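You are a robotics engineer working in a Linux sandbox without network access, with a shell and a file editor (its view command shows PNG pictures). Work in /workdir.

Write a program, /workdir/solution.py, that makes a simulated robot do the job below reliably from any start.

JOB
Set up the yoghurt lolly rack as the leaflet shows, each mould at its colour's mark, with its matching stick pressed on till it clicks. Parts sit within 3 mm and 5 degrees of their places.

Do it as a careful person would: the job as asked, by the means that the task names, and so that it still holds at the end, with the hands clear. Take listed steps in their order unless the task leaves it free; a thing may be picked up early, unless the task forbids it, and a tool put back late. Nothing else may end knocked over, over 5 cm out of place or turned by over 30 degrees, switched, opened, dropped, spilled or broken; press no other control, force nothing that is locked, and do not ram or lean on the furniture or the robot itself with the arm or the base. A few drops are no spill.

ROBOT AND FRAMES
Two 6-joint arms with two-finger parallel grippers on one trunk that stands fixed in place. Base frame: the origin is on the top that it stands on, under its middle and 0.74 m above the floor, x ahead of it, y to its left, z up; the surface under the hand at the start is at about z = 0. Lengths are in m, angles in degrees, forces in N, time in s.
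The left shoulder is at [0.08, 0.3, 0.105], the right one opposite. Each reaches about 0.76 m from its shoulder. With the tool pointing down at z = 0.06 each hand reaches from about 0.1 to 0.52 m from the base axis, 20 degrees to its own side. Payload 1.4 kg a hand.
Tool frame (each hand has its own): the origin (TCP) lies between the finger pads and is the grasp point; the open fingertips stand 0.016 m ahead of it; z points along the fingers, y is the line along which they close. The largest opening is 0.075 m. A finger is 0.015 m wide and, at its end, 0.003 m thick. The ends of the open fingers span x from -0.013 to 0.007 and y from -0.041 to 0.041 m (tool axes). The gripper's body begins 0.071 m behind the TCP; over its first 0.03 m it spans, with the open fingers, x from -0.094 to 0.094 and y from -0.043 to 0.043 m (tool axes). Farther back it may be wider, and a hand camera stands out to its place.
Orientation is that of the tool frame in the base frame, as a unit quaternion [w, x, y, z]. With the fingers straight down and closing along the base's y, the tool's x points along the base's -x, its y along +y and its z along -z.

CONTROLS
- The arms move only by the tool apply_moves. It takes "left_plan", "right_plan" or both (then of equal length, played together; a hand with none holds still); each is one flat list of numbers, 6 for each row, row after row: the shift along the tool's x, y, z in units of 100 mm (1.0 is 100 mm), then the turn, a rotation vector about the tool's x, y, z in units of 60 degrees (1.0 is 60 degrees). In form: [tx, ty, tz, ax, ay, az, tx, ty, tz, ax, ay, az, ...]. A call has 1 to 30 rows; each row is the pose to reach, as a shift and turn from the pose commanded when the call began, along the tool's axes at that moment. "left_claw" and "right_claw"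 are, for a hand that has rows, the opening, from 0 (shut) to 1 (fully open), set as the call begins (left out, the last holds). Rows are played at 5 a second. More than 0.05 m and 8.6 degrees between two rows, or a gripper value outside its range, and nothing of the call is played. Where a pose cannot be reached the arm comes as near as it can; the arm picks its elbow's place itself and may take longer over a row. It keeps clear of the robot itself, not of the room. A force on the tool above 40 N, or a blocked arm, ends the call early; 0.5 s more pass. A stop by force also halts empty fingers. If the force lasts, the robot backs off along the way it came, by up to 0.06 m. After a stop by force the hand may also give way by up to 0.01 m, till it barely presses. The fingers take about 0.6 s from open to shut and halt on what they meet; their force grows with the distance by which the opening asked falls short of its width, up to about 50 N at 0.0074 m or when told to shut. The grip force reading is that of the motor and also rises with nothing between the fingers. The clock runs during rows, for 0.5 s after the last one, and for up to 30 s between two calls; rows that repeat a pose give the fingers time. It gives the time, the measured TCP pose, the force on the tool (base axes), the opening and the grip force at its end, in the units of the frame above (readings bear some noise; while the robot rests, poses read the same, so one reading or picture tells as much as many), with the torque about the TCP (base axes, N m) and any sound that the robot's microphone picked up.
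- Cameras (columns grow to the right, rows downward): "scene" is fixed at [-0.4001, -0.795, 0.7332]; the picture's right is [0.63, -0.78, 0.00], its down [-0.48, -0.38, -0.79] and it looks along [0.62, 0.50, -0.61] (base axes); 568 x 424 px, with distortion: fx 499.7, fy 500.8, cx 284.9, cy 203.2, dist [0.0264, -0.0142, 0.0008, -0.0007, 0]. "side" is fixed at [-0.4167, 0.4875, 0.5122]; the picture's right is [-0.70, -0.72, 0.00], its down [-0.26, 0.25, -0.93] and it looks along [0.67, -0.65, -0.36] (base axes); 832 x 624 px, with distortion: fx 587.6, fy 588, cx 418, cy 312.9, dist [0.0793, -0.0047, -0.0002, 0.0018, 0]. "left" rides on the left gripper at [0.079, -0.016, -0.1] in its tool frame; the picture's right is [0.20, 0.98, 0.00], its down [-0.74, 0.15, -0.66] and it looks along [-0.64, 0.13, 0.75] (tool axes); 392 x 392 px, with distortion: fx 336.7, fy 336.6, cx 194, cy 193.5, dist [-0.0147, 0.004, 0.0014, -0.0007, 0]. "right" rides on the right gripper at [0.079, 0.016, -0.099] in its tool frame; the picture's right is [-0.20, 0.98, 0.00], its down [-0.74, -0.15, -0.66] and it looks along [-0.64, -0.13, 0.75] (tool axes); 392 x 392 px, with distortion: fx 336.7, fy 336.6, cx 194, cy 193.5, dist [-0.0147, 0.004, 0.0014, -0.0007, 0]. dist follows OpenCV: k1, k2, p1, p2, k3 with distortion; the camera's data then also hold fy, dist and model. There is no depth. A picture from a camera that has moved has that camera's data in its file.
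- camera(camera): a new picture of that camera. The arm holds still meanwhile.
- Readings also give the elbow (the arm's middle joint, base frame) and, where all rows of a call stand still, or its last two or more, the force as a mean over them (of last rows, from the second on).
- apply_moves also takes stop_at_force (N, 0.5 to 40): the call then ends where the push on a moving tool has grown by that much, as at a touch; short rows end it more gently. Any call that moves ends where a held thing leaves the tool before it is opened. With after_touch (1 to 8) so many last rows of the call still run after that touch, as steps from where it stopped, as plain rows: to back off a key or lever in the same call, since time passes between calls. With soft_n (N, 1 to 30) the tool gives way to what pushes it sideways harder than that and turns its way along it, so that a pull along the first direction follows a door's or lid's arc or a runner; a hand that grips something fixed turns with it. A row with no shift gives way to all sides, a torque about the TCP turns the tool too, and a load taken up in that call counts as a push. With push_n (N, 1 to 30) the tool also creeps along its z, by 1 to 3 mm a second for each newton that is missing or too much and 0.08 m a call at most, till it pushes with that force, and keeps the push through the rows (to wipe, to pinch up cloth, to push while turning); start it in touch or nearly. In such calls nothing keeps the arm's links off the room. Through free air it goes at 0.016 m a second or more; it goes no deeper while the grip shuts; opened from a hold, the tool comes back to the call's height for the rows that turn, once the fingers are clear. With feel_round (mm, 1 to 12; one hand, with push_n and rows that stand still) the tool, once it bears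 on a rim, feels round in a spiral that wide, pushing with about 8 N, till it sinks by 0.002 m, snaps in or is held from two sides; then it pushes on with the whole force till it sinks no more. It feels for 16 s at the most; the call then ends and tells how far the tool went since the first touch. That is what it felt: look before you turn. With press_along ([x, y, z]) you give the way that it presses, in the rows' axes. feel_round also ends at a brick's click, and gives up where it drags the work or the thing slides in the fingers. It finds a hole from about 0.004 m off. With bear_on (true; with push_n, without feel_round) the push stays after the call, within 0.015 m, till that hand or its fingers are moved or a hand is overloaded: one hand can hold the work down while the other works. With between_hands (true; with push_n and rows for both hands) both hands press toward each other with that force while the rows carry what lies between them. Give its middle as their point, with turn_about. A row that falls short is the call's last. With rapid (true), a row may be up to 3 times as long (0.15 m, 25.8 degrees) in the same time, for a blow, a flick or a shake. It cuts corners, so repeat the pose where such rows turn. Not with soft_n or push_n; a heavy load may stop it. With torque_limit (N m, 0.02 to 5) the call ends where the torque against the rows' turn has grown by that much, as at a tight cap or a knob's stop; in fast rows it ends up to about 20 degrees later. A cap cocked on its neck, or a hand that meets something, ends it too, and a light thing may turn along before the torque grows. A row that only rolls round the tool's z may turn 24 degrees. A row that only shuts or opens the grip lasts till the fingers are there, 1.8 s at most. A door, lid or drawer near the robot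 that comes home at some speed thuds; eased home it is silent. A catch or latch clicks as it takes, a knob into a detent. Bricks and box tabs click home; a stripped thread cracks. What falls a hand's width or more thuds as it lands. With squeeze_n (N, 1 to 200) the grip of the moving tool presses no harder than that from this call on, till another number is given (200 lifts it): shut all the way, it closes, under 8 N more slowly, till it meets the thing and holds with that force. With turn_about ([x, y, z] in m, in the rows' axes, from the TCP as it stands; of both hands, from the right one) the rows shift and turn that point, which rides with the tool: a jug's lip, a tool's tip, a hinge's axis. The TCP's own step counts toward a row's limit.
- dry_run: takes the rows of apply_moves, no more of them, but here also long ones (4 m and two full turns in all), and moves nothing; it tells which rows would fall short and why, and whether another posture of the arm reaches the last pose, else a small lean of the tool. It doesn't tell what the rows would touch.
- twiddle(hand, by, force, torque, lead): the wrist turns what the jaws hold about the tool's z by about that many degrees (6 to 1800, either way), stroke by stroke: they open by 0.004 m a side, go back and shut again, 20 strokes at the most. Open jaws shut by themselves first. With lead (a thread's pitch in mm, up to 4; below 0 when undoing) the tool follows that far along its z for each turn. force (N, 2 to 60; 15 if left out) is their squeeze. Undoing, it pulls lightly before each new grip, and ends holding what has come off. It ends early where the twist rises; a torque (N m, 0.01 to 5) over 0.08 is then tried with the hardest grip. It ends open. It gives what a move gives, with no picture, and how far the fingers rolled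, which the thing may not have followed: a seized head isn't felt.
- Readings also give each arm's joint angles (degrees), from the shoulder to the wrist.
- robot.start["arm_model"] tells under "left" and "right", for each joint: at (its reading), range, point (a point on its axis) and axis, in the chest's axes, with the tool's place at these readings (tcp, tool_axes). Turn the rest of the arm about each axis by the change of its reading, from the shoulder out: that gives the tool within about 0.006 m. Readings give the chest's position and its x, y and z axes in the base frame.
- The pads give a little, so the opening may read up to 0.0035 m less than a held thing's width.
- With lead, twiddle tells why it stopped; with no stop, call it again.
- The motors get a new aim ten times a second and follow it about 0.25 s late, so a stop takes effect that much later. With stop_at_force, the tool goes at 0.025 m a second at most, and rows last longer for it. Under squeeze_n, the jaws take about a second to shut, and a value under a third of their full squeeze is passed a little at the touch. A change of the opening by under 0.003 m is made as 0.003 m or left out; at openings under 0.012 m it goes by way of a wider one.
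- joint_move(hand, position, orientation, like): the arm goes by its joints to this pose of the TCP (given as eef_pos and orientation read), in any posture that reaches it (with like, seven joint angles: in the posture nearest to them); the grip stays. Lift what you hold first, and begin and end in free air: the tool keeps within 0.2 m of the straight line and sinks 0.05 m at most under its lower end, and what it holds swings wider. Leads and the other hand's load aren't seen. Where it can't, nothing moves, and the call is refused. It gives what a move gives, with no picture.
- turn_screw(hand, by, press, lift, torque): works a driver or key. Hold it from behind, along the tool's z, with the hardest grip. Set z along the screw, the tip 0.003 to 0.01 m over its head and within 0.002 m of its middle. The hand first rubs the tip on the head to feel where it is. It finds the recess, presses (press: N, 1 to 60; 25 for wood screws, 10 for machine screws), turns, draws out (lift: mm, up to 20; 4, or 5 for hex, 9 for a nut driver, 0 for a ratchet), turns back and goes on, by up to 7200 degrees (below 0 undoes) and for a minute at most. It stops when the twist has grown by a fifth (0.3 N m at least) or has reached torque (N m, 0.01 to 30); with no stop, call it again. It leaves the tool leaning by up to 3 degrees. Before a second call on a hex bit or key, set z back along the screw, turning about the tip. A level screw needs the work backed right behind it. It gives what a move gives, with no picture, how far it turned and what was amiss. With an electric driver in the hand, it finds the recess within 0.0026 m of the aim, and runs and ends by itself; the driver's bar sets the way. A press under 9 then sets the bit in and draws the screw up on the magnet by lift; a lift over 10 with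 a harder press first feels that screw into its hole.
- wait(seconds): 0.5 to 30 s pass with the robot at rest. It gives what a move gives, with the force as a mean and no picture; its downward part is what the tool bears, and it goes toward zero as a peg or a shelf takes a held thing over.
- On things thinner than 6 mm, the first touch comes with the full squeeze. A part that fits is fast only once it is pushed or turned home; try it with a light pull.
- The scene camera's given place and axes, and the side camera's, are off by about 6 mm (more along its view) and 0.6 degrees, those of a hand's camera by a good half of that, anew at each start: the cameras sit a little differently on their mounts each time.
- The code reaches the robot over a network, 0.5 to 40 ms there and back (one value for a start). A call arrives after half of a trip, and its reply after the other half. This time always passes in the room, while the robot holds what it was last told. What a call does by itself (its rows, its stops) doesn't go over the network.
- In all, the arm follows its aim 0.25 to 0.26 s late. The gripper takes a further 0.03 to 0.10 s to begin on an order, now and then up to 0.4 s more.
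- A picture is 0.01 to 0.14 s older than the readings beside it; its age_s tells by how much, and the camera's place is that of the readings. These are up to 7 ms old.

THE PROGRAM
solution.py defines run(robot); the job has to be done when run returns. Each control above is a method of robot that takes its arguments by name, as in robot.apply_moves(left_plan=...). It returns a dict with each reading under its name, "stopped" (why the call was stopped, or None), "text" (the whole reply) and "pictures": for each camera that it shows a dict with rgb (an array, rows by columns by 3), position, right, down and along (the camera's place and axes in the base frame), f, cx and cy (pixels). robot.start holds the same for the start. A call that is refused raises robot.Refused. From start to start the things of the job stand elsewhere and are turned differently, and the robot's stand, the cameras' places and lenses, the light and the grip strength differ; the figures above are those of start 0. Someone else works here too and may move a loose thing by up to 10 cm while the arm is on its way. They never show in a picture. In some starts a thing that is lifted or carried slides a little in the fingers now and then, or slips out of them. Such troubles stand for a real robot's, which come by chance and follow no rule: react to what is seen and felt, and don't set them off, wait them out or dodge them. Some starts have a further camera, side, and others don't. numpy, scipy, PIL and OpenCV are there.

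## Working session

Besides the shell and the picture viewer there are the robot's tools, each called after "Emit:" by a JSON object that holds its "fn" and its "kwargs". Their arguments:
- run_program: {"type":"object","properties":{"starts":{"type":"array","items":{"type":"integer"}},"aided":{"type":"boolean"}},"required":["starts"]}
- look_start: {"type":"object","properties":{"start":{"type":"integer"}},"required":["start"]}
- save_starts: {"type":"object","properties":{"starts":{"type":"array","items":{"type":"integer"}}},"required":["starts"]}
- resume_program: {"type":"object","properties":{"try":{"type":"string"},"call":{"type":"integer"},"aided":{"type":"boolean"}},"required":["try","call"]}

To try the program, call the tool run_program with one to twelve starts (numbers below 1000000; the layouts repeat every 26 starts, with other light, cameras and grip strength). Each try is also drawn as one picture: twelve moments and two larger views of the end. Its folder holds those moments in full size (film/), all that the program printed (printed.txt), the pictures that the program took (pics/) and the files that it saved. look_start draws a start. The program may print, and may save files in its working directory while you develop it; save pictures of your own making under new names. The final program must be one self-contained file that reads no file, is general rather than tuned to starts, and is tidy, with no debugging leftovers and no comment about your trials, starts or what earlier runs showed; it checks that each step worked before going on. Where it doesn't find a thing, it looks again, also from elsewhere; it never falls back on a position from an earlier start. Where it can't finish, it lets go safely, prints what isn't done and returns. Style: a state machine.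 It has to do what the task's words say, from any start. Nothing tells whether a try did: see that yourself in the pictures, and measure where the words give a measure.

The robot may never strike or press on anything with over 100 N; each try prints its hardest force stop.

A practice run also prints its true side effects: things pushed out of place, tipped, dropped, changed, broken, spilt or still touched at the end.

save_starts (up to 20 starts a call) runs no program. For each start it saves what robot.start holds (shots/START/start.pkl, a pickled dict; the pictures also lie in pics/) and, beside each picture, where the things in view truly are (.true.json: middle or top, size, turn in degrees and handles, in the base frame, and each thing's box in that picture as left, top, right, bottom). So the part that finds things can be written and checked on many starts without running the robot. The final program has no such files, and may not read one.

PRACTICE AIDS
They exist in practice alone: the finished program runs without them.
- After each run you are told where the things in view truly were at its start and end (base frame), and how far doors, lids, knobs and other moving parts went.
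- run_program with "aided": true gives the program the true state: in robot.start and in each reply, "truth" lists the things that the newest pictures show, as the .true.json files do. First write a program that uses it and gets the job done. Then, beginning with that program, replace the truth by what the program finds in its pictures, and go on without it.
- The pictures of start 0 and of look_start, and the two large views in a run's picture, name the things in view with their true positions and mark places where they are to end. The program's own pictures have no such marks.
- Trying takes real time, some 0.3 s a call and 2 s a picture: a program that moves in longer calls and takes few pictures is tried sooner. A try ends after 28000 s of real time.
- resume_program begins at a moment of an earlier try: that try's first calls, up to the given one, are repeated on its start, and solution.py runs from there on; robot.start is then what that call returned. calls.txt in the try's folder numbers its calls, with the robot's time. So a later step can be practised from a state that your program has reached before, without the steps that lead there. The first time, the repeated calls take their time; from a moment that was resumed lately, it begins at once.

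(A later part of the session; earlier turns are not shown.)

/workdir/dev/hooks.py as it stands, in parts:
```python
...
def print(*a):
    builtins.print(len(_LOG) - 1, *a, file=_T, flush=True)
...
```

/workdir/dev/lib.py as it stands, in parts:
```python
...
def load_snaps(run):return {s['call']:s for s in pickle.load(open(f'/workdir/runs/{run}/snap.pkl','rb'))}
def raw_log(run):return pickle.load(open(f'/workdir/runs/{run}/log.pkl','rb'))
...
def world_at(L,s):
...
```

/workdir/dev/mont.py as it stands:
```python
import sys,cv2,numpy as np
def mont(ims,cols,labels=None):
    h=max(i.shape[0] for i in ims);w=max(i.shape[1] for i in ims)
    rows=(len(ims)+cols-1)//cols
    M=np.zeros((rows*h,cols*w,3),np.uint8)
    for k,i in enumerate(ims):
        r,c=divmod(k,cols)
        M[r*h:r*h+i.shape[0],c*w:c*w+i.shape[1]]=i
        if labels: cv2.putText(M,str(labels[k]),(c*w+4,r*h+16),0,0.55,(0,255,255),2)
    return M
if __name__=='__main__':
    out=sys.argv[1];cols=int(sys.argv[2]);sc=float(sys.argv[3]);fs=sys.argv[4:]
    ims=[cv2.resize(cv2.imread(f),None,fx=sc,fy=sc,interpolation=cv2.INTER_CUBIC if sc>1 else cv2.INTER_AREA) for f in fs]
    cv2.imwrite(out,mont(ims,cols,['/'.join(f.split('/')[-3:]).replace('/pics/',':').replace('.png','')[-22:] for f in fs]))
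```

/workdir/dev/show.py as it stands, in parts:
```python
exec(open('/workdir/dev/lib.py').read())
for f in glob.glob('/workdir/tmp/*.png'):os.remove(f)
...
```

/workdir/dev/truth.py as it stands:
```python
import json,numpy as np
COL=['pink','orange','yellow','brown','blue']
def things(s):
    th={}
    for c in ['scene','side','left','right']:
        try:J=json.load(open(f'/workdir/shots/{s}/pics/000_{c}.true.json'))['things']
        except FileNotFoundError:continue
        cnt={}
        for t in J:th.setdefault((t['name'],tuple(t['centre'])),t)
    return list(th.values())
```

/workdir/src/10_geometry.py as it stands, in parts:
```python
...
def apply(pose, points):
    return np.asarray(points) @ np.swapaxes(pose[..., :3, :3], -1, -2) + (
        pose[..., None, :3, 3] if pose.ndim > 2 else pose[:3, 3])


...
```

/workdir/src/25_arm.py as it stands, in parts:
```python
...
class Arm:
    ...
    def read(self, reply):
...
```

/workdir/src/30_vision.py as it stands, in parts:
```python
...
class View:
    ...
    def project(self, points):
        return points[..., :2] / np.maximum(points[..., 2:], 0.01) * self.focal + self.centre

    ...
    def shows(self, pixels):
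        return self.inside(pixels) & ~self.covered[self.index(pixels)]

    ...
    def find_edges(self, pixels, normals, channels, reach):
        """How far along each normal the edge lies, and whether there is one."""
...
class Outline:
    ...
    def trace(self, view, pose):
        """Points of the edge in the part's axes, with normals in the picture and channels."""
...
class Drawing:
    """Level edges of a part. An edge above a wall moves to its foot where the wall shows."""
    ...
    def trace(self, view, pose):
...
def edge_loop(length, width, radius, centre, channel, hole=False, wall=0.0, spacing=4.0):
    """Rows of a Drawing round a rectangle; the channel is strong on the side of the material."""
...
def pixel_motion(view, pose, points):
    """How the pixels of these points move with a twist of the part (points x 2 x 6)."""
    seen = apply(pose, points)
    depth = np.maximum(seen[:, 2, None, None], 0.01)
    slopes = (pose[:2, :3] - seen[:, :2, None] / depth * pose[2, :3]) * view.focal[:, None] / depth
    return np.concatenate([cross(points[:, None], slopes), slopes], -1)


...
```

View /workdir/tmp/a.png

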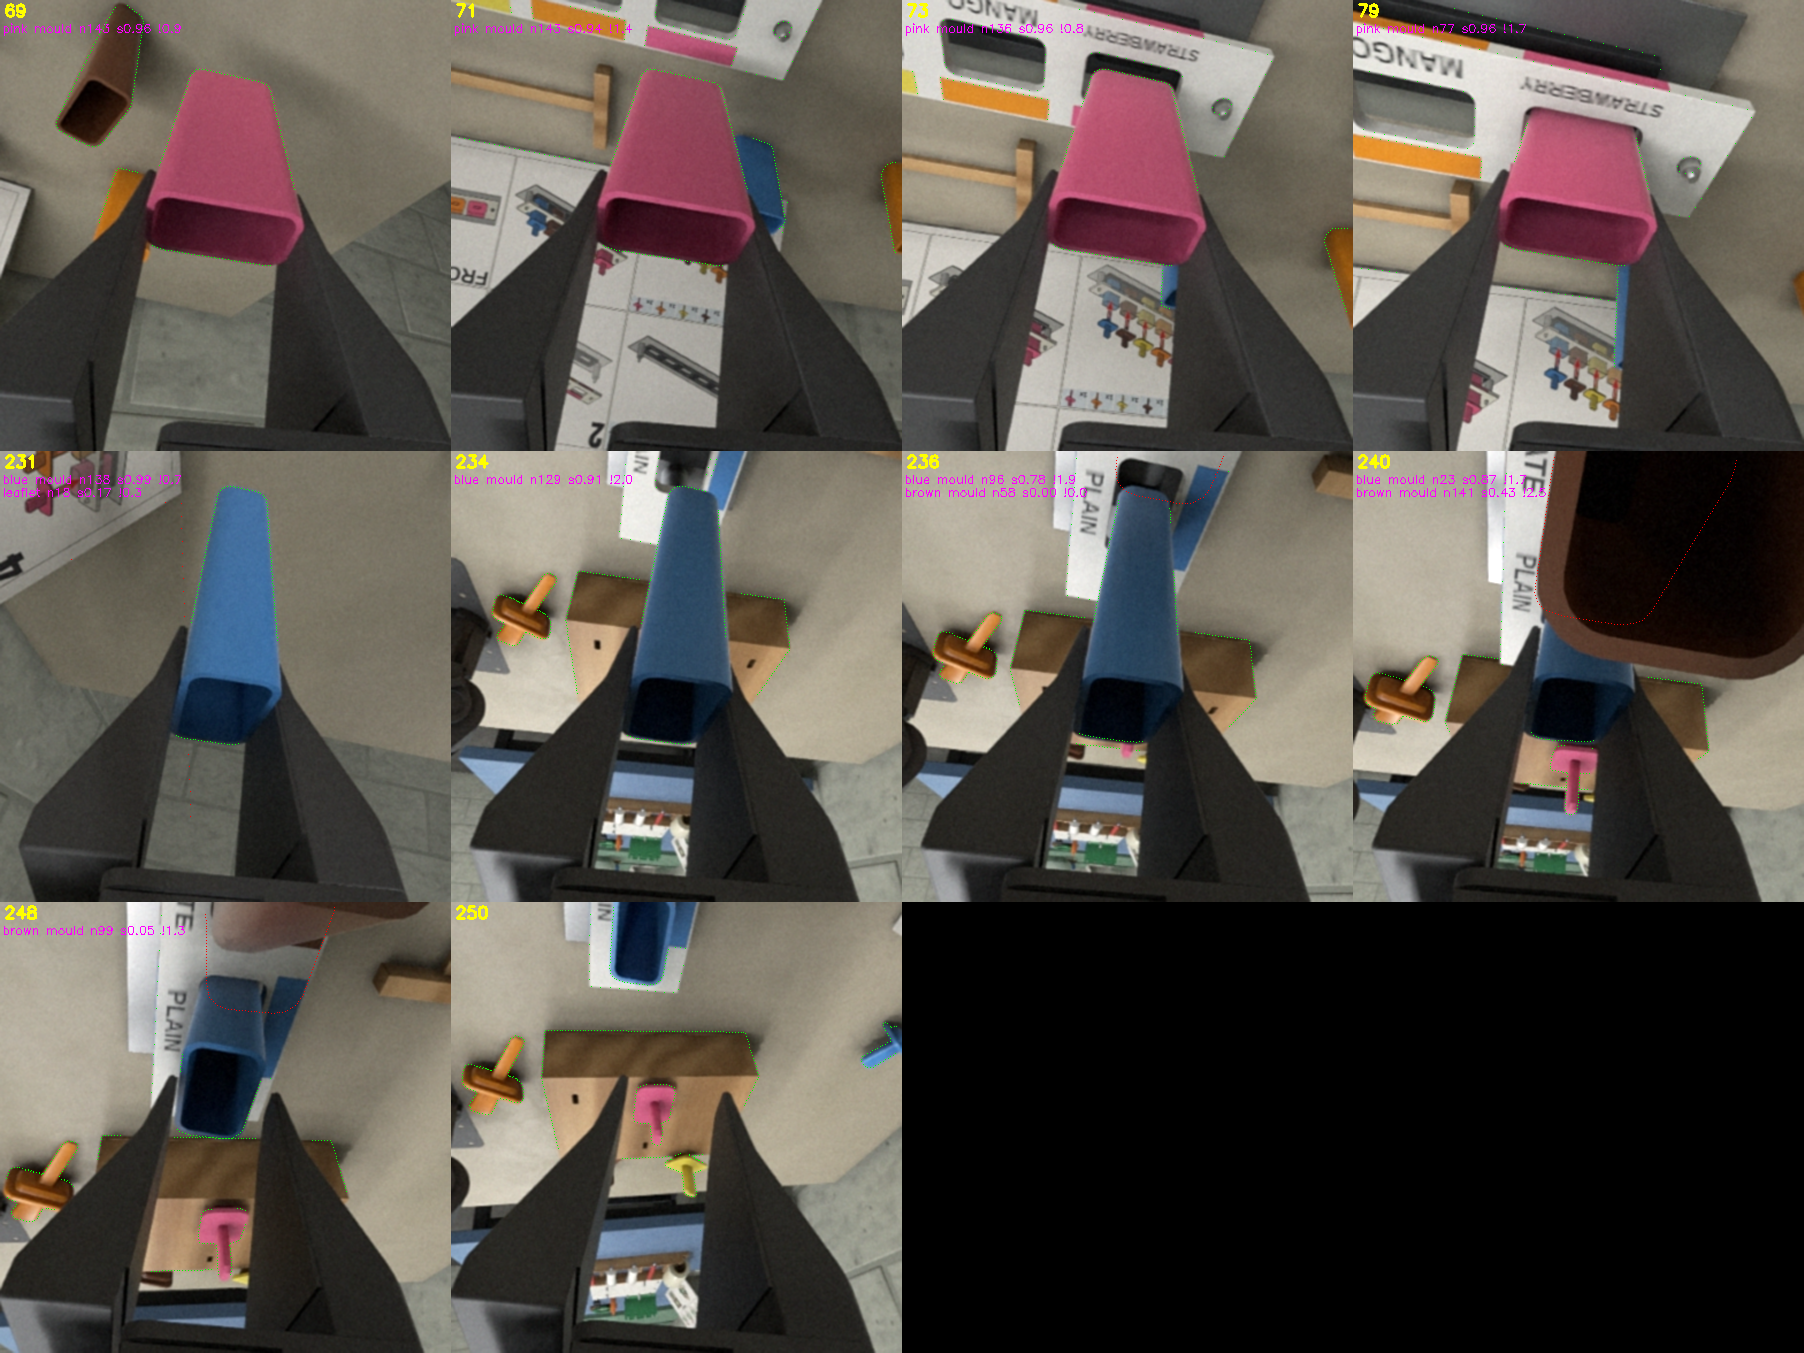

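```bash
cd /workdir && cat > dev/t15.py <<'E'
exec(open('/workdir/dev/lib.py').read())
S=load_snaps('009_start4');L=raw_log('009_start4')
rim=Drawing([edge_loop(45,23.6,5.2,(0,0,84.6),'light',True,spacing=2)])
R=[]
for c,s in S.items():
    for f in s['fits']:
        if 'mould' in f['name'] and f['share']>.9 and f['count']>80 and f['pose'][2,3]<.3 and c<300:
            w,v=world_at(L,s);P,N,C=rim.trace(v,f['pose']);px=v.project(apply(f['pose'],P));ok=v.shows(px+3*N)&v.shows(px-3*N)
            off,found=v.find_edges(px,N,C,3);ok&=found
            M=np.einsum('nij,ni,nj->n',pixel_motion(v,f['pose'],P)[...,3:],N,rim.outward)
            mm=-off/M*1000;o=-rim.outward
            g=[np.median(mm[ok&k]) if (ok&k).sum()>2 else np.nan for k in(o[:,0]>.99,o[:,0]<-.99,o[:,1]>.99,o[:,1]<-.99,np.abs(o[:,0]*o[:,1])>.3)]
            R.append([g[0]+g[1],g[2]+g[3],g[4]]);print(c,f['name'][:3],s['things'][f['name']]['held'],ok.sum(),len(ok),np.round(g,2))
print(np.nanmedian(R,0))
E
python dev/t15.py 2>/dev/null | tail -32
```

```text
61 pin False 64 64 [-0.72 -0.86 -0.55 -0.6  -0.87]
63 pin False 64 64 [-0.69 -0.75 -0.59 -0.57 -0.74]
69 pin True 39 64 [  nan   nan -0.43  1.79  1.52]
71 pin True 38 64 [  nan   nan -1.02  1.75  1.52]
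73 pin True 38 64 [  nan   nan -0.75  1.79  1.66]
85 pin False 64 64 [-0.64 -0.65 -0.63 -0.5  -0.68]
90 ora False 64 64 [-0.84 -0.66 -0.68 -0.58 -0.84]
92 ora False 64 64 [-0.68 -0.52 -0.59 -0.46 -0.71]
118 ora False 64 64 [-0.55 -0.73 -0.64 -0.38 -0.61]
123 yel False 64 64 [-0.98 -0.72 -0.71 -0.57 -0.87]
125 yel False 60 64 [-1.03 -0.78 -0.64 -0.5  -0.87]
131 yel True 21 64 [-1.33  1.69   nan   nan  1.39]
153 bro False 64 64 [-0.58 -0.59 -0.56 -0.52 -0.7 ]
155 bro False 64 64 [-0.16 -0.65 -0.56 -0.41 -0.5 ]
161 bro True 22 64 [-1.62  1.77   nan   nan  0.56]
223 blu False 64 64 [-0.57 -1.14 -0.63 -0.66 -0.92]
225 blu False 64 64 [ 1.61 -1.53 -0.49 -0.64 -0.85]
231 blu True 20 64 [ 1.66 -2.52   nan   nan  1.58]
234 blu True 20 64 [ 1.6  -0.27   nan   nan -0.35]
264 blu False 64 64 [ 0.74 -0.62 -0.67 -0.43 -0.51]
272 blu False 64 64 [ 0.28 -0.61 -0.67 -0.51 -0.5 ]
278 blu True 23 64 [-0.49  1.66   nan   nan  1.56]
280 blu True 23 64 [-0.41  1.67   nan   nan  1.5 ]
282 blu True 23 64 [-0.7   1.61   nan   nan  1.64]
[-0.861 -1.127 -0.508]
```

```bash
cd /workdir && ls -la . src dev && wc -l src/*.py && cat build.py dev/hooks.py dev/snap.py
```

```text
.:
total 140
drwxr-xr-x  9 agent agent  4096 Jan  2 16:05 .
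drwxr-xr-x 22 root  root   4096 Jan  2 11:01 ..
-rw-r--r--  1 agent agent   153 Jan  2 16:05 build.py
drwxr-xr-x  2 agent agent  4096 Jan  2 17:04 dev
drwxr-xr-x  2 agent agent  4096 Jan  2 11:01 pics
drwxr-xr-x 16 agent agent  4096 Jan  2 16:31 runs
drwxr-xr-x 34 agent agent  4096 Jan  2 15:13 shots
-rw-r--r--  1 agent agent 95443 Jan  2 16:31 solution.py
drwxr-xr-x  2 agent agent  4096 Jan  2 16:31 src
drwxr-xr-x  3 agent agent  4096 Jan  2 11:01 start0
drwxr-xr-x  2 agent agent  4096 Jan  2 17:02 tmp

dev:
total 216
drwxr-xr-x 2 agent agent 4096 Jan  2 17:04 .
drwxr-xr-x 9 agent agent 4096 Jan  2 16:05 ..
-rw-r--r-- 1 agent agent  552 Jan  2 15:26 c1.py
-rw-r--r-- 1 agent agent 1193 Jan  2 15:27 c2.py
-rw-r--r-- 1 agent agent 1115 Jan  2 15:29 c3.py
-rw-r--r-- 1 agent agent 4004 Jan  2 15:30 c4.py
-rw-r--r-- 1 agent agent  457 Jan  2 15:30 c5.py
-rw-r--r-- 1 agent agent  662 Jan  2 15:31 c6.py
-rw-r--r-- 1 agent agent  730 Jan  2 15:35 c7.py
-rw-r--r-- 1 agent agent 1433 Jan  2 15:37 colstat.py
-rw-r--r-- 1 agent agent  201 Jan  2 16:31 dry.py
-rw-r--r-- 1 agent agent  678 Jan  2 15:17 e1.py
-rw-r--r-- 1 agent agent 1095 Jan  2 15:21 e2.py
-rw-r--r-- 1 agent agent 1519 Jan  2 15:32 e3.py
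-rw-r--r-- 1 agent agent 6467 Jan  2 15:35 edge0.py
-rw-r--r-- 1 agent agent 3986 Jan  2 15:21 explib.py
-rw-r--r-- 1 agent agent 2808 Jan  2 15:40 f1.py
-rw-r--r-- 1 agent agent  988 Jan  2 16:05 fake.py
-rw-r--r-- 1 agent agent 2340 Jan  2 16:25 feas.py
-rw-r--r-- 1 agent agent  679 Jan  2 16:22 feas2.py
-rw-r--r-- 1 agent agent 1290 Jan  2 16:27 feas3.py
-rw-r--r-- 1 agent agent 5075 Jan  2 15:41 g1.py
-rw-r--r-- 1 agent agent 1695 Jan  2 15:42 g2.py
-rw-r--r-- 1 agent agent 1551 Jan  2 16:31 hooks.py
-rw-r--r-- 1 agent agent 2084 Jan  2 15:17 kin.py
-rw-r--r-- 1 agent agent 5925 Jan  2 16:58 lib.py
-rw-r--r-- 1 agent agent  761 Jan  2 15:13 mont.py
-rw-r--r-- 1 agent agent  736 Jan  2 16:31 rerun.py
-rw-r--r-- 1 agent agent  430 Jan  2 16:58 resnap.py
-rw-r--r-- 1 agent agent  250 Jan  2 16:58 show.py
-rw-r--r-- 1 agent agent 1021 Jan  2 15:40 sil.py
-rw-r--r-- 1 agent agent  877 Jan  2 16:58 snap.py
-rw-r--r-- 1 agent agent  778 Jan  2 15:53 t1.py
-rw-r--r-- 1 agent agent 1119 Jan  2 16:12 t10.py
-rw-r--r-- 1 agent agent  925 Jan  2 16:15 t11.py
-rw-r--r-- 1 agent agent  740 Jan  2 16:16 t12.py
-rw-r--r-- 1 agent agent  578 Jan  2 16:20 t13.py
-rw-r--r-- 1 agent agent  477 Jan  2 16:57 t14.py
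-rw-r--r-- 1 agent agent  936 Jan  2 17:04 t15.py
-rw-r--r-- 1 agent agent 1382 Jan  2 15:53 t2.py
-rw-r--r-- 1 agent agent 1988 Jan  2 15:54 t3.py
-rw-r--r-- 1 agent agent 1829 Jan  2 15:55 t4.py
-rw-r--r-- 1 agent agent  494 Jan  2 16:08 t5.py
-rw-r--r-- 1 agent agent  658 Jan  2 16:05 t6.py
-rw-r--r-- 1 agent agent  274 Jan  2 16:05 t7.py
-rw-r--r-- 1 agent agent 1092 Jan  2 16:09 t8.py
-rw-r--r-- 1 agent agent 1714 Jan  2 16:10 t9.py
-rw-r--r-- 1 agent agent  733 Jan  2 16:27 topmap.py
-rw-r--r-- 1 agent agent  380 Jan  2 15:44 truth.py
-rw-r--r-- 1 agent agent 1396 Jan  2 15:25 vz.py
-rw-r--r-- 1 agent agent  419 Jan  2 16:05 x_survey.py

src:
total 132
drwxr-xr-x 2 agent agent  4096 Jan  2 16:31 .
drwxr-xr-x 9 agent agent  4096 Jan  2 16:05 ..
-rw-r--r-- 1 agent agent  4553 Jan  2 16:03 10_geometry.py
-rw-r--r-- 1 agent agent  4723 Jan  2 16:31 20_parts.py
-rw-r--r-- 1 agent agent  8232 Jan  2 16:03 25_arm.py
-rw-r--r-- 1 agent agent 16539 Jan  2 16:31 30_vision.py
-rw-r--r-- 1 agent agent 12310 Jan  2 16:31 40_world.py
-rw-r--r-- 1 agent agent 12748 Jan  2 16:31 45_search.py
-rw-r--r-- 1 agent agent  7123 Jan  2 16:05 50_paths.py
-rw-r--r-- 1 agent agent  8776 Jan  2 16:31 55_grasps.py
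-rw-r--r-- 1 agent agent  6518 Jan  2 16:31 60_motion.py
-rw-r--r-- 1 agent agent 12370 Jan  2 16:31 70_job.py
  137 src/10_geometry.py
  102 src/20_parts.py
  166 src/25_arm.py
  317 src/30_vision.py
  243 src/40_world.py
  239 src/45_search.py
  130 src/50_paths.py
  153 src/55_grasps.py
  132 src/60_motion.py
  273 src/70_job.py
 1892 total
import glob,sys
parts=sorted(glob.glob('/workdir/src/*.py'))+sys.argv[1:]
open('/workdir/solution.py','w').write(''.join(open(p).read() for p in parts))


# ---- development only: everything goes to files, little to the reply ----
import pickle, time, traceback, os, builtins
_T = open('trace.txt', 'w'); _LOG = []; _JOB = []
def print(*a):
    builtins.print(len(_LOG) - 1, *a, file=_T, flush=True)
class Logged:
    def __init__(s, robot):
        s.robot, s.start, s.Refused = robot, robot.start, robot.Refused; _LOG.append(('start', {}, robot.start))
    def __getattr__(s, name):
        f = getattr(s.robot, name)
        def call(**k):
            r = f(**k); c = dict(r)
            c['pictures'] = {n: {**p, 'rgb': cv2.imencode('.png', np.ascontiguousarray(p['rgb']))[1]} for n, p in r.get('pictures', {}).items()}
            _LOG.append((name, k, c)); return r
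        return call
def _wrap(name):
    f = getattr(Job, name)
    def g(s):
        print('>', name, s.thing and s.thing.name, s.arm and s.arm.side[0], _LOG[-1][2].get('time_s')); return f(s)
    g.__name__ = name; setattr(Job, name, g)
for _n in 'survey locate reach take carry lower press release recover inspect finish shuffle'.split():
    if hasattr(Job, _n): _wrap(_n)
def run(robot):
    r = Logged(robot); t = time.time(); c = time.process_time(); job = None
    try: job = Job(r); job.run()
    except Exception: print(traceback.format_exc()); builtins.print(traceback.format_exc()[-400:])
    finally:
        pickle.dump(_LOG, open('log.pkl', 'wb'))
        builtins.print('fitted', job and sum(t.fitted for t in job.world.things), 'calls', len(_LOG), 'wall %.0f cpu %.0f' % (time.time() - t, time.process_time() - c))
_SNAP = []; _FITS = []
def _note(name):
    f = getattr(World, name)
    def g(w, view, thing):
        fit = f(w, view, thing)
        if fit.count >= 16: _FITS.append(dict(name=thing.name, count=fit.count, share=fit.share, showing=fit.showing, surprise=fit.surprise, good=thing.shown_in(view), pixels=fit.pixels.astype(np.float16), pose=fit.pose, view=id(view)))
        return fit
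    setattr(World, name, g)
_note('sight'); _note('sight_held')
_update = World.update
def _u(w, view):
    _FITS.clear(); _update(w, view)
    _SNAP.append(dict(call=_now(), side=view.arm.side, gap=view.gap, errors=[a.errors for a in w.arms], q=[a.q for a in w.arms], camera=view.pose, fits=list(_FITS),
        things={t.name: dict(pose=t.pose, held=bool(t.holder), lost=t.lost, fitted=t.fitted, grip=t.grip, first=t.first_grip) for t in w.things if t.place or t.holder}))
World.update = _u
```

```bash
cd /workdir && cat src/00* src/10_geometry.py src/20_parts.py src/25_arm.py 2>/dev/null
```

```text
"""Assembles the yoghurt lolly rack: plate on its posts, five moulds, five sticks.

The arms' readings are off by degrees, so every picture of a known part also
calibrates the arm that took it. Parts are found by fitting their outlines,
grasps and paths are planned against the parts found, and a state machine
checks each step before it takes the next.
"""
import itertools

import cv2
import numpy as np

# --------------------------------------------------------------------------
# Rigid motions. Poses are 4 x 4 matrices; a twist is (rotation, shift).
# --------------------------------------------------------------------------

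DEG = np.pi / 180
MM = 1e-3
X, Y, Z = 0, 1, 2


def shift(x=0.0, y=0.0, z=0.0):
    x, y, z = np.broadcast_arrays(x, y, z)
    pose = np.tile(np.eye(4), x.shape + (1, 1))
    pose[..., 0, 3], pose[..., 1, 3], pose[..., 2, 3] = x, y, z
    return pose


def turn(axis, angle):
    angle = np.asarray(angle, float)
    i, j = (axis + 1) % 3, (axis + 2) % 3
    pose = np.tile(np.eye(4), angle.shape + (1, 1))
    pose[..., i, i] = pose[..., j, j] = np.cos(angle)
    pose[..., j, i] = np.sin(angle)
    pose[..., i, j] = -pose[..., j, i]
    return pose


def flat(x, y, yaw, z=0.0):
    return shift(x, y, z) @ turn(Z, yaw)


def inverse(pose):
    result = np.array(pose)
    result[..., :3, :3] = np.swapaxes(pose[..., :3, :3], -1, -2)
    result[..., :3, 3:] = -result[..., :3, :3] @ pose[..., :3, 3:]
    return result


def apply(pose, points):
    return np.asarray(points) @ np.swapaxes(pose[..., :3, :3], -1, -2) + (
        pose[..., None, :3, 3] if pose.ndim > 2 else pose[:3, 3])


def from_twist(twist):
    pose = shift(*twist[3:])
    pose[:3, :3] = cv2.Rodrigues(np.array(twist[:3], float))[0]
    return pose


def to_twist(pose):
    r = pose[:3, :3]
    axis = np.array([r[2, 1] - r[1, 2], r[0, 2] - r[2, 0], r[1, 0] - r[0, 1]]) / 2
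    sine, cosine = np.linalg.norm(axis), (np.trace(r) - 1) / 2
    if cosine < -0.9:
        return np.r_[cv2.Rodrigues(np.array(r))[0].ravel(), pose[:3, 3]]
    return np.r_[axis * np.arctan2(sine, cosine) / max(sine, 1e-12), pose[:3, 3]]


def adjoint(pose):
    """Takes twists from the axes of `pose` to those of its parent."""
    r, (x, y, z) = pose[:3, :3], pose[:3, 3]
    result = np.zeros((6, 6))
    result[:3, :3] = result[3:, 3:] = r
    result[3:, :3] = np.array([[0, -z, y], [z, 0, -x], [-y, x, 0]]) @ r
    return result


def difference(a, b):
    """The distance and the angle between two poses."""
    twist = to_twist(inverse(a) @ b)
    return np.linalg.norm(twist[3:]), np.linalg.norm(twist[:3])


def between(a, b, share):
    return a @ from_twist(to_twist(inverse(a) @ b) * share)


def heading(pose):
    return np.arctan2(pose[1, 0], pose[0, 0])


def spread(degrees, millimetres):
    """The six standard deviations of a twist."""
    return np.r_[np.broadcast_to(degrees, 3) * DEG, np.broadcast_to(millimetres, 3) * MM]


def ramp(value, low, high):
    return np.clip((value - low) / (high - low), 0, 1)


def unit(vectors):
    return vectors / np.maximum(np.linalg.norm(vectors, axis=-1, keepdims=True), 1e-12)



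def cross(a, b):
    return a[..., [1, 2, 0]] * b[..., [2, 0, 1]] - a[..., [2, 0, 1]] * b[..., [1, 2, 0]]


def rotation_of(pose):
    return shift(*-pose[:3, 3]) @ pose


class Boxes:
    """A set of boxes with rounded corners."""

    def __init__(self, boxes):
        self.backs = inverse(np.array([pose for pose, _, _ in boxes]))
        self.halves = np.array([half for _, half, _ in boxes])
        self.radii = np.array([radius for _, _, radius in boxes])

    def distances(self, points, chosen=slice(None)):
        """Signed distances, one row for each chosen box."""
        beyond = np.abs(apply(self.backs[chosen], points)) - self.halves[chosen, None]
        x, y, z = np.moveaxis(beyond, -1, 0)
        outside = np.sqrt(np.maximum(x, 0) ** 2 + np.maximum(y, 0) ** 2 + np.maximum(z, 0) ** 2)
        inside = np.minimum(np.maximum(np.maximum(x, y), z), 0)
        return outside + inside - self.radii[chosen, None]

    def hide(self, eye, points, margin=1 * MM):
        """Which points lie in or behind a box, as seen from the eye."""
        origins = apply(self.backs, eye[None])
        steps = apply(self.backs, points) - origins + 1e-12
        halves = (self.halves + 0.85 * self.radii[:, None] + margin)[:, None] * np.sign(steps)
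        enter, leave = ((-halves - origins) / steps).max(-1), ((halves - origins) / steps).min(-1)
        return ((enter < leave) & (enter < 1) & (enter > 0)).any(0)


# --------------------------------------------------------------------------
# The parts, drawn in millimetres. x is a part's long side and z points up.
# --------------------------------------------------------------------------

COLOURS = ("pink", "orange", "yellow", "brown", "blue")  # along the plate's x
PITCH = 64 * MM
SLOTS = {colour: (index - 2) * PITCH for index, colour in enumerate(COLOURS)}
PLATE_ON_REST, PLATE_ON_POSTS, PLATE_THICKNESS = 14 * MM, 50 * MM, 8 * MM
POCKET_FLOOR = 7 * MM
MOULD_HEIGHT = 85 * MM
BLOCK_HEIGHT = 56 * MM
PLUG_DEPTH, STEM_LENGTH, HANDLE_HEIGHT = 6.5 * MM, 55.6 * MM, 39.5 * MM
LEAFLET_LEAN = 30 * DEG
SHEET = shift(z=5 * MM) @ turn(X, np.pi / 2 - LEAFLET_LEAN) @ shift(y=0.1485)  # in the leaflet
HALF_TURN = turn(Z, np.pi)


def box(size, centre, lean=0.0, radius=0.0):
    """A box with rounded corners: its pose, its half sizes and its radius."""
    return turn(X, lean) @ shift(*np.multiply(centre, MM)), np.multiply(size, MM / 2), radius * MM


def corners_of(part):
    pose, half, _ = part
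    return apply(pose, half * list(itertools.product((-1, 1), repeat=3)))


def ring(length, width, radius, z, steps=4):
    angles = (np.arange(4)[:, None] + np.linspace(0, 1, steps)) * np.pi / 2
    corners = np.array([(1, 1), (-1, 1), (-1, -1), (1, -1)])[:, None] * [
        length / 2 - radius, width / 2 - radius]
    points = (corners + radius * np.stack([np.cos(angles), np.sin(angles)], -1)).reshape(-1, 2)
    return np.c_[points, np.full(len(points), z)] * MM


def beads(start, end, count):
    """A row of balls (x, y, z, radius)."""
    return np.linspace(start, end, count) * MM


def mirrored(balls, *axes):
    for axis in axes:
        balls = np.vstack([balls, balls * np.where(np.arange(4) == axis, -1, 1)])
    return np.unique(balls, axis=0)


BOXES = {
    "mould": [box((43, 23, 42), (0, 0, 21)), box((48.5, 27.2, 43), (0, 0, 63.5))],
    "stick": [box((55.6, 34.3, 3.6), (0, 0, 1.8)), box((44, 21, 6.5), (0, 0, -3.25)),
              box((12, 3.4, 50), (0, 0, -30.6)), box((21, 7.7, 36), (0, 0, 21.5))],
    "plate": [box((374, 58, 8), (0, 0, 4))],
    "base": [box((380, 90, 6), (0, 0, 3)), box((320, 40, 14), (0, 0, 7))]
            + [box(size, (x, 0, size[2] / 2)) for x in (-174, 174)
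               for size in ((18, 18, 50), (8, 8, 66))],
    "rest": [box((10, 80, 14), (x, 0, 7)) for x in (-97, 97)],
    "block": [box((150, 190, 56), (0, 0, 28))],
    "leaflet": [box((420, 40, 297), (0, 20, 148.5), lean=-LEAFLET_LEAN),
                box((420, 150, 60), (0, 118, 30)), box((4000, 400, 4000), (0, 400, 0))],
}

BALLS = {
    "mould": mirrored(np.vstack([beads((9, 0, 10, 10), (11, 0, 72, 13.5), 6),
                                 beads((21, 10, 82, 3), (15.5, 6.5, 3, 3), 2)]), X, Y),
    "stick": mirrored(np.vstack([beads((24, 13, 1.8, 3), (0, 14, 1.8, 3), 3),
                                 beads((25, 0, 1.8, 3), (14, 0, -1, 6), 2),
                                 beads((3, 0, -12, 3), (2, 0, -53, 3), 5),
                                 beads((6, 0, 12, 4), (6, 0, 35.5, 4), 3)]), X, Y),
    "plate": mirrored(np.vstack([beads((0, y, 4, 4), (183, y, 4, 4), 14)
                                 for y in (0, 12, 25)]), X, Y),
}

# Convex pieces, whose joint outline is what a camera sees of a part.
PIECES = {
    "mould": [np.vstack([ring(37.4, 19.4, 5, 0), ring(48.5, 27.2, 6.9, 84.6)])],
    "stick": [np.vstack([ring(55.6, 34.3, 8.2, 0), ring(55.6, 34.3, 8.2, 3.6)]),
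              np.vstack([ring(44.9, 21.9, 4, 0), ring(39.3, 18.5, 4, -6.5)]),
              np.vstack([ring(12.1, 3.4, 1.5, 0, 2), ring(12.1, 3.4, 1.5, -51.6, 2),
                         ring(8, 2.4, 1, -55.6, 2)]),
              np.vstack([ring(18.1, 7.9, 2.5, 3.6, 3), ring(21.9, 7.7, 2.5, 35.4, 3),
                         ring(15.6, 6.3, 2, 39.5, 3)])],
}

MARKS = {colour: [ring(53, 13, 0, 8, 1) + [x, 0.0216, 0],
                  np.vstack([ring(53, 1, 0, z, 1) for z in (0, 8)]) + [x, -0.029, 0]]
         for colour, x in SLOTS.items()}

FINGER = np.array([(4.8, 0.3, 16.3), (5.9, 2.6, 15.8), (-6.5, -0.2, 14.9), (8.9, -0.1, 8.3),
                   (6.1, 7.3, -11.2), (-25.9, 0.7, -7.3), (10.2, 4.3, -68), (5.3, 25.3, -54.5),
                   (-67.1, 2.7, -54.4), (4.4, 25.5, -68)]) * MM


def finger_pieces(gap):
    fingers = [(FINGER + [0, gap / 2, 0]) * [1, side, 1] for side in (1, -1)]
    return [piece for finger in fingers for piece in (finger[:6], finger[3:])]


# The camera pole in the middle of the robot, and the foot of each arm.
STAND = [box((0, 0, 90), (0, 0, 0), radius=52),
         (turn(Y, -21 * DEG) @ shift(z=0.5), np.array([0, 0, 0.42]), 0.035)]
FOOT = [box((0, 0, 120), (0, 0, 20), radius=42), box((80, 200, 6), (0, 0, 3))]


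# --------------------------------------------------------------------------
# An arm: its ideal kinematics, its errors, and the room that it takes up.
# --------------------------------------------------------------------------

UPPER_ARM, FOREARM, WRIST = 0.264, (-0.06, 0.245), 0.074
SHOULDER = (0.02, 0.105)
AXES = (Z, Y, Y, Y, X, Z)
LINKS = (shift(), shift(SHOULDER[0], 0, SHOULDER[1]), shift(z=UPPER_ARM),
         shift(FOREARM[0], 0, FOREARM[1]), shift(z=WRIST), shift(), shift(0.044, 0, 0.1663))
LOWER_LIMITS = np.array([-145, -86, 5, -86, -86, -116]) * DEG
UPPER_LIMITS = np.array([145, 116, 172, 86, 86, 116]) * DEG
STRAIGHT_ELBOW = 8 * DEG - np.arctan2(*FOREARM)
MASSES = ((1, 1.47, (0, 0, 0.132)), (2, 0.98, (-0.03, 0, 0.122)), (3, 0.47, (0, 0, 0.059)),
          (5, 1.05, (0.002, 0, 0.045)))  # link, kg, centre
OPEN = 0.075

# An arm's errors: a twist before each joint and before the tool, the camera's
# place on its mount, each joint's give under load, and the first joint's play.
TWISTS, MOUNT, GIVE, PLAY, ERROR_COUNT = slice(0, 42), slice(42, 48), slice(48, 54), 54, 55
USUAL_ERRORS = np.r_[np.zeros(48), np.array([0, 0.02, 0.2, 0.2, 0.8, 0, -0.08]) * DEG]
ERROR_SPREAD = np.r_[
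    spread((0.7, 0.7, 2.2), (2, 2, 2)), np.tile(spread((0.4, 2.2, 0.4), 1.5), 3),
    spread((2.2, 0.4, 0.4), 1.5), spread((0.4, 0.4, 2.2), 1.5), spread(0.2, 1),
    spread(0.5, (3, 3, 5)), np.array([0.001, 0.08, 0.2, 0.3, 0.5, 0.3, 0.06]) * DEG]

# Balls that cover the links, and the hand in the tool's axes, with some room to spare.
LINK_BALLS = (
    (1, beads((0, 0, 0, 52), (0, 0, 264, 52), 6)),
    (2, np.vstack([beads((-52, 0, 5, 54), (-60, 0, 200, 42), 5), beads((-60, 0, 245, 48), 0, 1)])),
    (3, np.vstack([beads((0, 0, 74, 41), (-60, 0, 74, 41), 3), beads((-45, 0, 30, 35), 0, 1)])),
    (6, np.vstack([beads((-44, 0, -135, 35), (-44, 0, -108, 35), 2), beads((0, 0, -125, 11), (50, 0, -112, 11), 3)]
        + [beads((x, -41, -78, 11), (x, 41, -78, 11), 5) for x in (-85, -57, -30, -5)])),
)
CAMERA_BALL = 24 * MM
FINGER_BALLS = np.vstack([
    beads((3.5, 1.6, 14.5, 1.7), (-6, 1.6, 14.5, 1.7), 3), beads((6, 2.3, 7, 2.5), (5, 3.6, -10, 3.8), 4),
    beads((-12, 2, 7, 2.2), (-25, 2.5, -8, 2.7), 3), beads((-34, 3.5, -19, 4), (-63, 5, -54, 5), 5),
    beads((3, 6, -20, 6), (0, 13, -56, 13), 4), beads((-15, 5, -22, 5), (-30, 9, -54, 9), 3)])


def finger_balls(gap):
    return mirrored(FINGER_BALLS + [0, gap / 2, 0, 0], Y)


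def camera_pose(picture):
    left, _, right = np.linalg.svd(np.array([picture[axis] for axis in ("right", "down", "along")]).T)
    pose = shift(*picture["position"])
    pose[:3, :3] = left @ right
    return pose


class Arm:
    """Joint angles are those that the motors read; poses are true ones."""

    def __init__(self, side, start):
        self.side = side
        self.foot = shift(*start["arm_model"][side]["point"][0][:2])
        self.given_mount = inverse(self.read_pose(start)) @ camera_pose(start["pictures"][side])
        self.q, self.sweep = np.zeros(6), 0.0
        self.held = None
        self.set_errors(USUAL_ERRORS)
        self.read(start)

    def set_errors(self, errors):
        self.errors = errors
        twists = errors[TWISTS].reshape(-1, 6)
        self.links = [link @ from_twist(twist) for link, twist in zip(LINKS, twists)]
        self.offsets = twists[np.arange(6), AXES]
        self.mount = self.given_mount @ from_twist(errors[MOUNT])

    def read_pose(self, reply):
        w, *vector = reply[self.side + "_orientation"]
        rotation = unit(np.array(vector)) * 2 * np.arctan2(np.linalg.norm(vector), w)
        return from_twist(np.r_[rotation, reply[self.side + "_eef_pos"]])

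    def read(self, reply):
        self.reading = self.read_pose(reply)
        q = self.ideal_angles(self.reading)
        if abs(q[0] - self.q[0]) > 0.3 * DEG:
            self.sweep = np.sign(q[0] - self.q[0])
        self.q = q
        self.gap = reply[self.side + "_finger_gap"]
        self.force = np.array(reply[self.side + "_contact_force"])

    def chain(self, q, links):
        frames, frame = [], self.foot
        for index, axis in enumerate(AXES):
            frame = frame @ links[index] @ turn(axis, q[..., index])
            frames.append(frame)
        return frames + [frame @ links[-1]]

    def ideal_pose(self, q):
        return self.chain(q, LINKS)[-1]

    def ideal_angles(self, pose):
        """Closed-form inverse kinematics; an arm that falls short has a straight elbow."""
        wrist = inverse(self.foot) @ pose @ inverse(LINKS[-1])
        x, y, z = np.moveaxis(wrist[..., :3, 3], -1, 0)
        swing = np.arctan2(y, x)
        local = turn(Z, -swing) @ wrist
        lean = -np.arcsin(np.clip(local[..., 1, 2], -1, 1))
        pitch = np.arctan2(local[..., 0, 2], local[..., 2, 2]) % (2 * np.pi)
        rest = turn(X, -lean) @ turn(Y, -pitch) @ local
        out = np.hypot(x, y) - SHOULDER[0] - WRIST * np.sin(pitch)
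        up = z - SHOULDER[1] - WRIST * np.cos(pitch)
        forearm = np.hypot(*FOREARM)
        bend = np.arccos(np.clip((out ** 2 + up ** 2 - UPPER_ARM ** 2 - forearm ** 2)
                                 / (2 * UPPER_ARM * forearm), -1, 1))
        shoulder = np.arctan2(out, up) - np.arctan2(forearm * np.sin(bend),
                                                    UPPER_ARM + forearm * np.cos(bend))
        elbow = bend - np.arctan2(*FOREARM)
        return np.stack([swing, shoulder, elbow, pitch - shoulder - elbow, lean,
                         np.arctan2(rest[..., 1, 0], rest[..., 0, 0])], -1)

    def loads(self, q):
        """The torque of gravity about each joint."""
        frames = self.chain(q, LINKS)
        torques = np.zeros(np.shape(q))
        for link, mass, centre in MASSES:
            point = frames[link] @ np.r_[centre, 1]
            for joint in range(1, link + 1):
                lever, axis = point - frames[joint][..., 3], frames[joint][..., AXES[joint]]
                torques[..., joint] += 9.81 * mass * (lever[..., 0] * axis[..., 1]
                                                      - lever[..., 1] * axis[..., 0])
        return torques

    def frames(self, q, sweep=0.0, loads=None):
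        bent = q + self.errors[GIVE] * (self.loads(q) if loads is None else loads)
        bent[..., 0] += self.errors[PLAY] * sweep
        return self.chain(bent, self.links)

    def pose(self, q=None):
        return (self.frames(self.q, self.sweep) if q is None else self.frames(q))[-1]

    def angles(self, pose, rounds=2):
        """The readings at which the tool truly has this pose, and whether it can."""
        aim = self.ideal_angles(pose)
        q = aim - self.offsets
        for _ in range(rounds):
            q = q + np.clip(aim - self.ideal_angles(self.pose(q)), -0.1, 0.1)
        possible = ((q > LOWER_LIMITS) & (q < UPPER_LIMITS)).all(-1)
        return q, possible & (np.minimum(q[..., 2], aim[..., 2]) > STRAIGHT_ELBOW)

    def camera_jacobian(self, q, sweep, loads):
        """The camera's true pose, and how it moves in its own axes with each error."""
        frames = self.frames(q, sweep, loads)
        camera = frames[-1] @ self.mount
        back = inverse(camera)
        blocks = [adjoint(back @ frame @ link) for frame, link in zip([self.foot] + frames, self.links)]
        joints = np.stack([block[:, axis] for block, axis in zip(blocks, AXES)], 1)
        return camera, np.hstack(blocks + [np.eye(6), joints * loads, joints[:, :1] * sweep])

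    def bodies(self, gap):
        """The groups of balls that make up the arm, each with the link that carries it."""
        camera = np.r_[self.given_mount[:3, 3], CAMERA_BALL][None]
        return [*LINK_BALLS, (6, camera), (6, finger_balls(gap))]

    def boxes(self):
        """The arm and its load as they stand, for the other arm to keep clear of."""
        frames = self.frames(self.q)
        balls = [(frames[link], ball) for link, group in self.bodies(self.gap)[:3] for ball in group]
        balls += [(frames[6], ball) for ball in np.array([(-44, 0, -90, 75), (79, 0, -99, 40), (-10, 0, -25, 65)]) * MM]
        return [(frame @ shift(*ball[:3]), np.zeros(3), ball[3]) for frame, ball in balls] + (
            self.held.boxes() if self.held else [])
```

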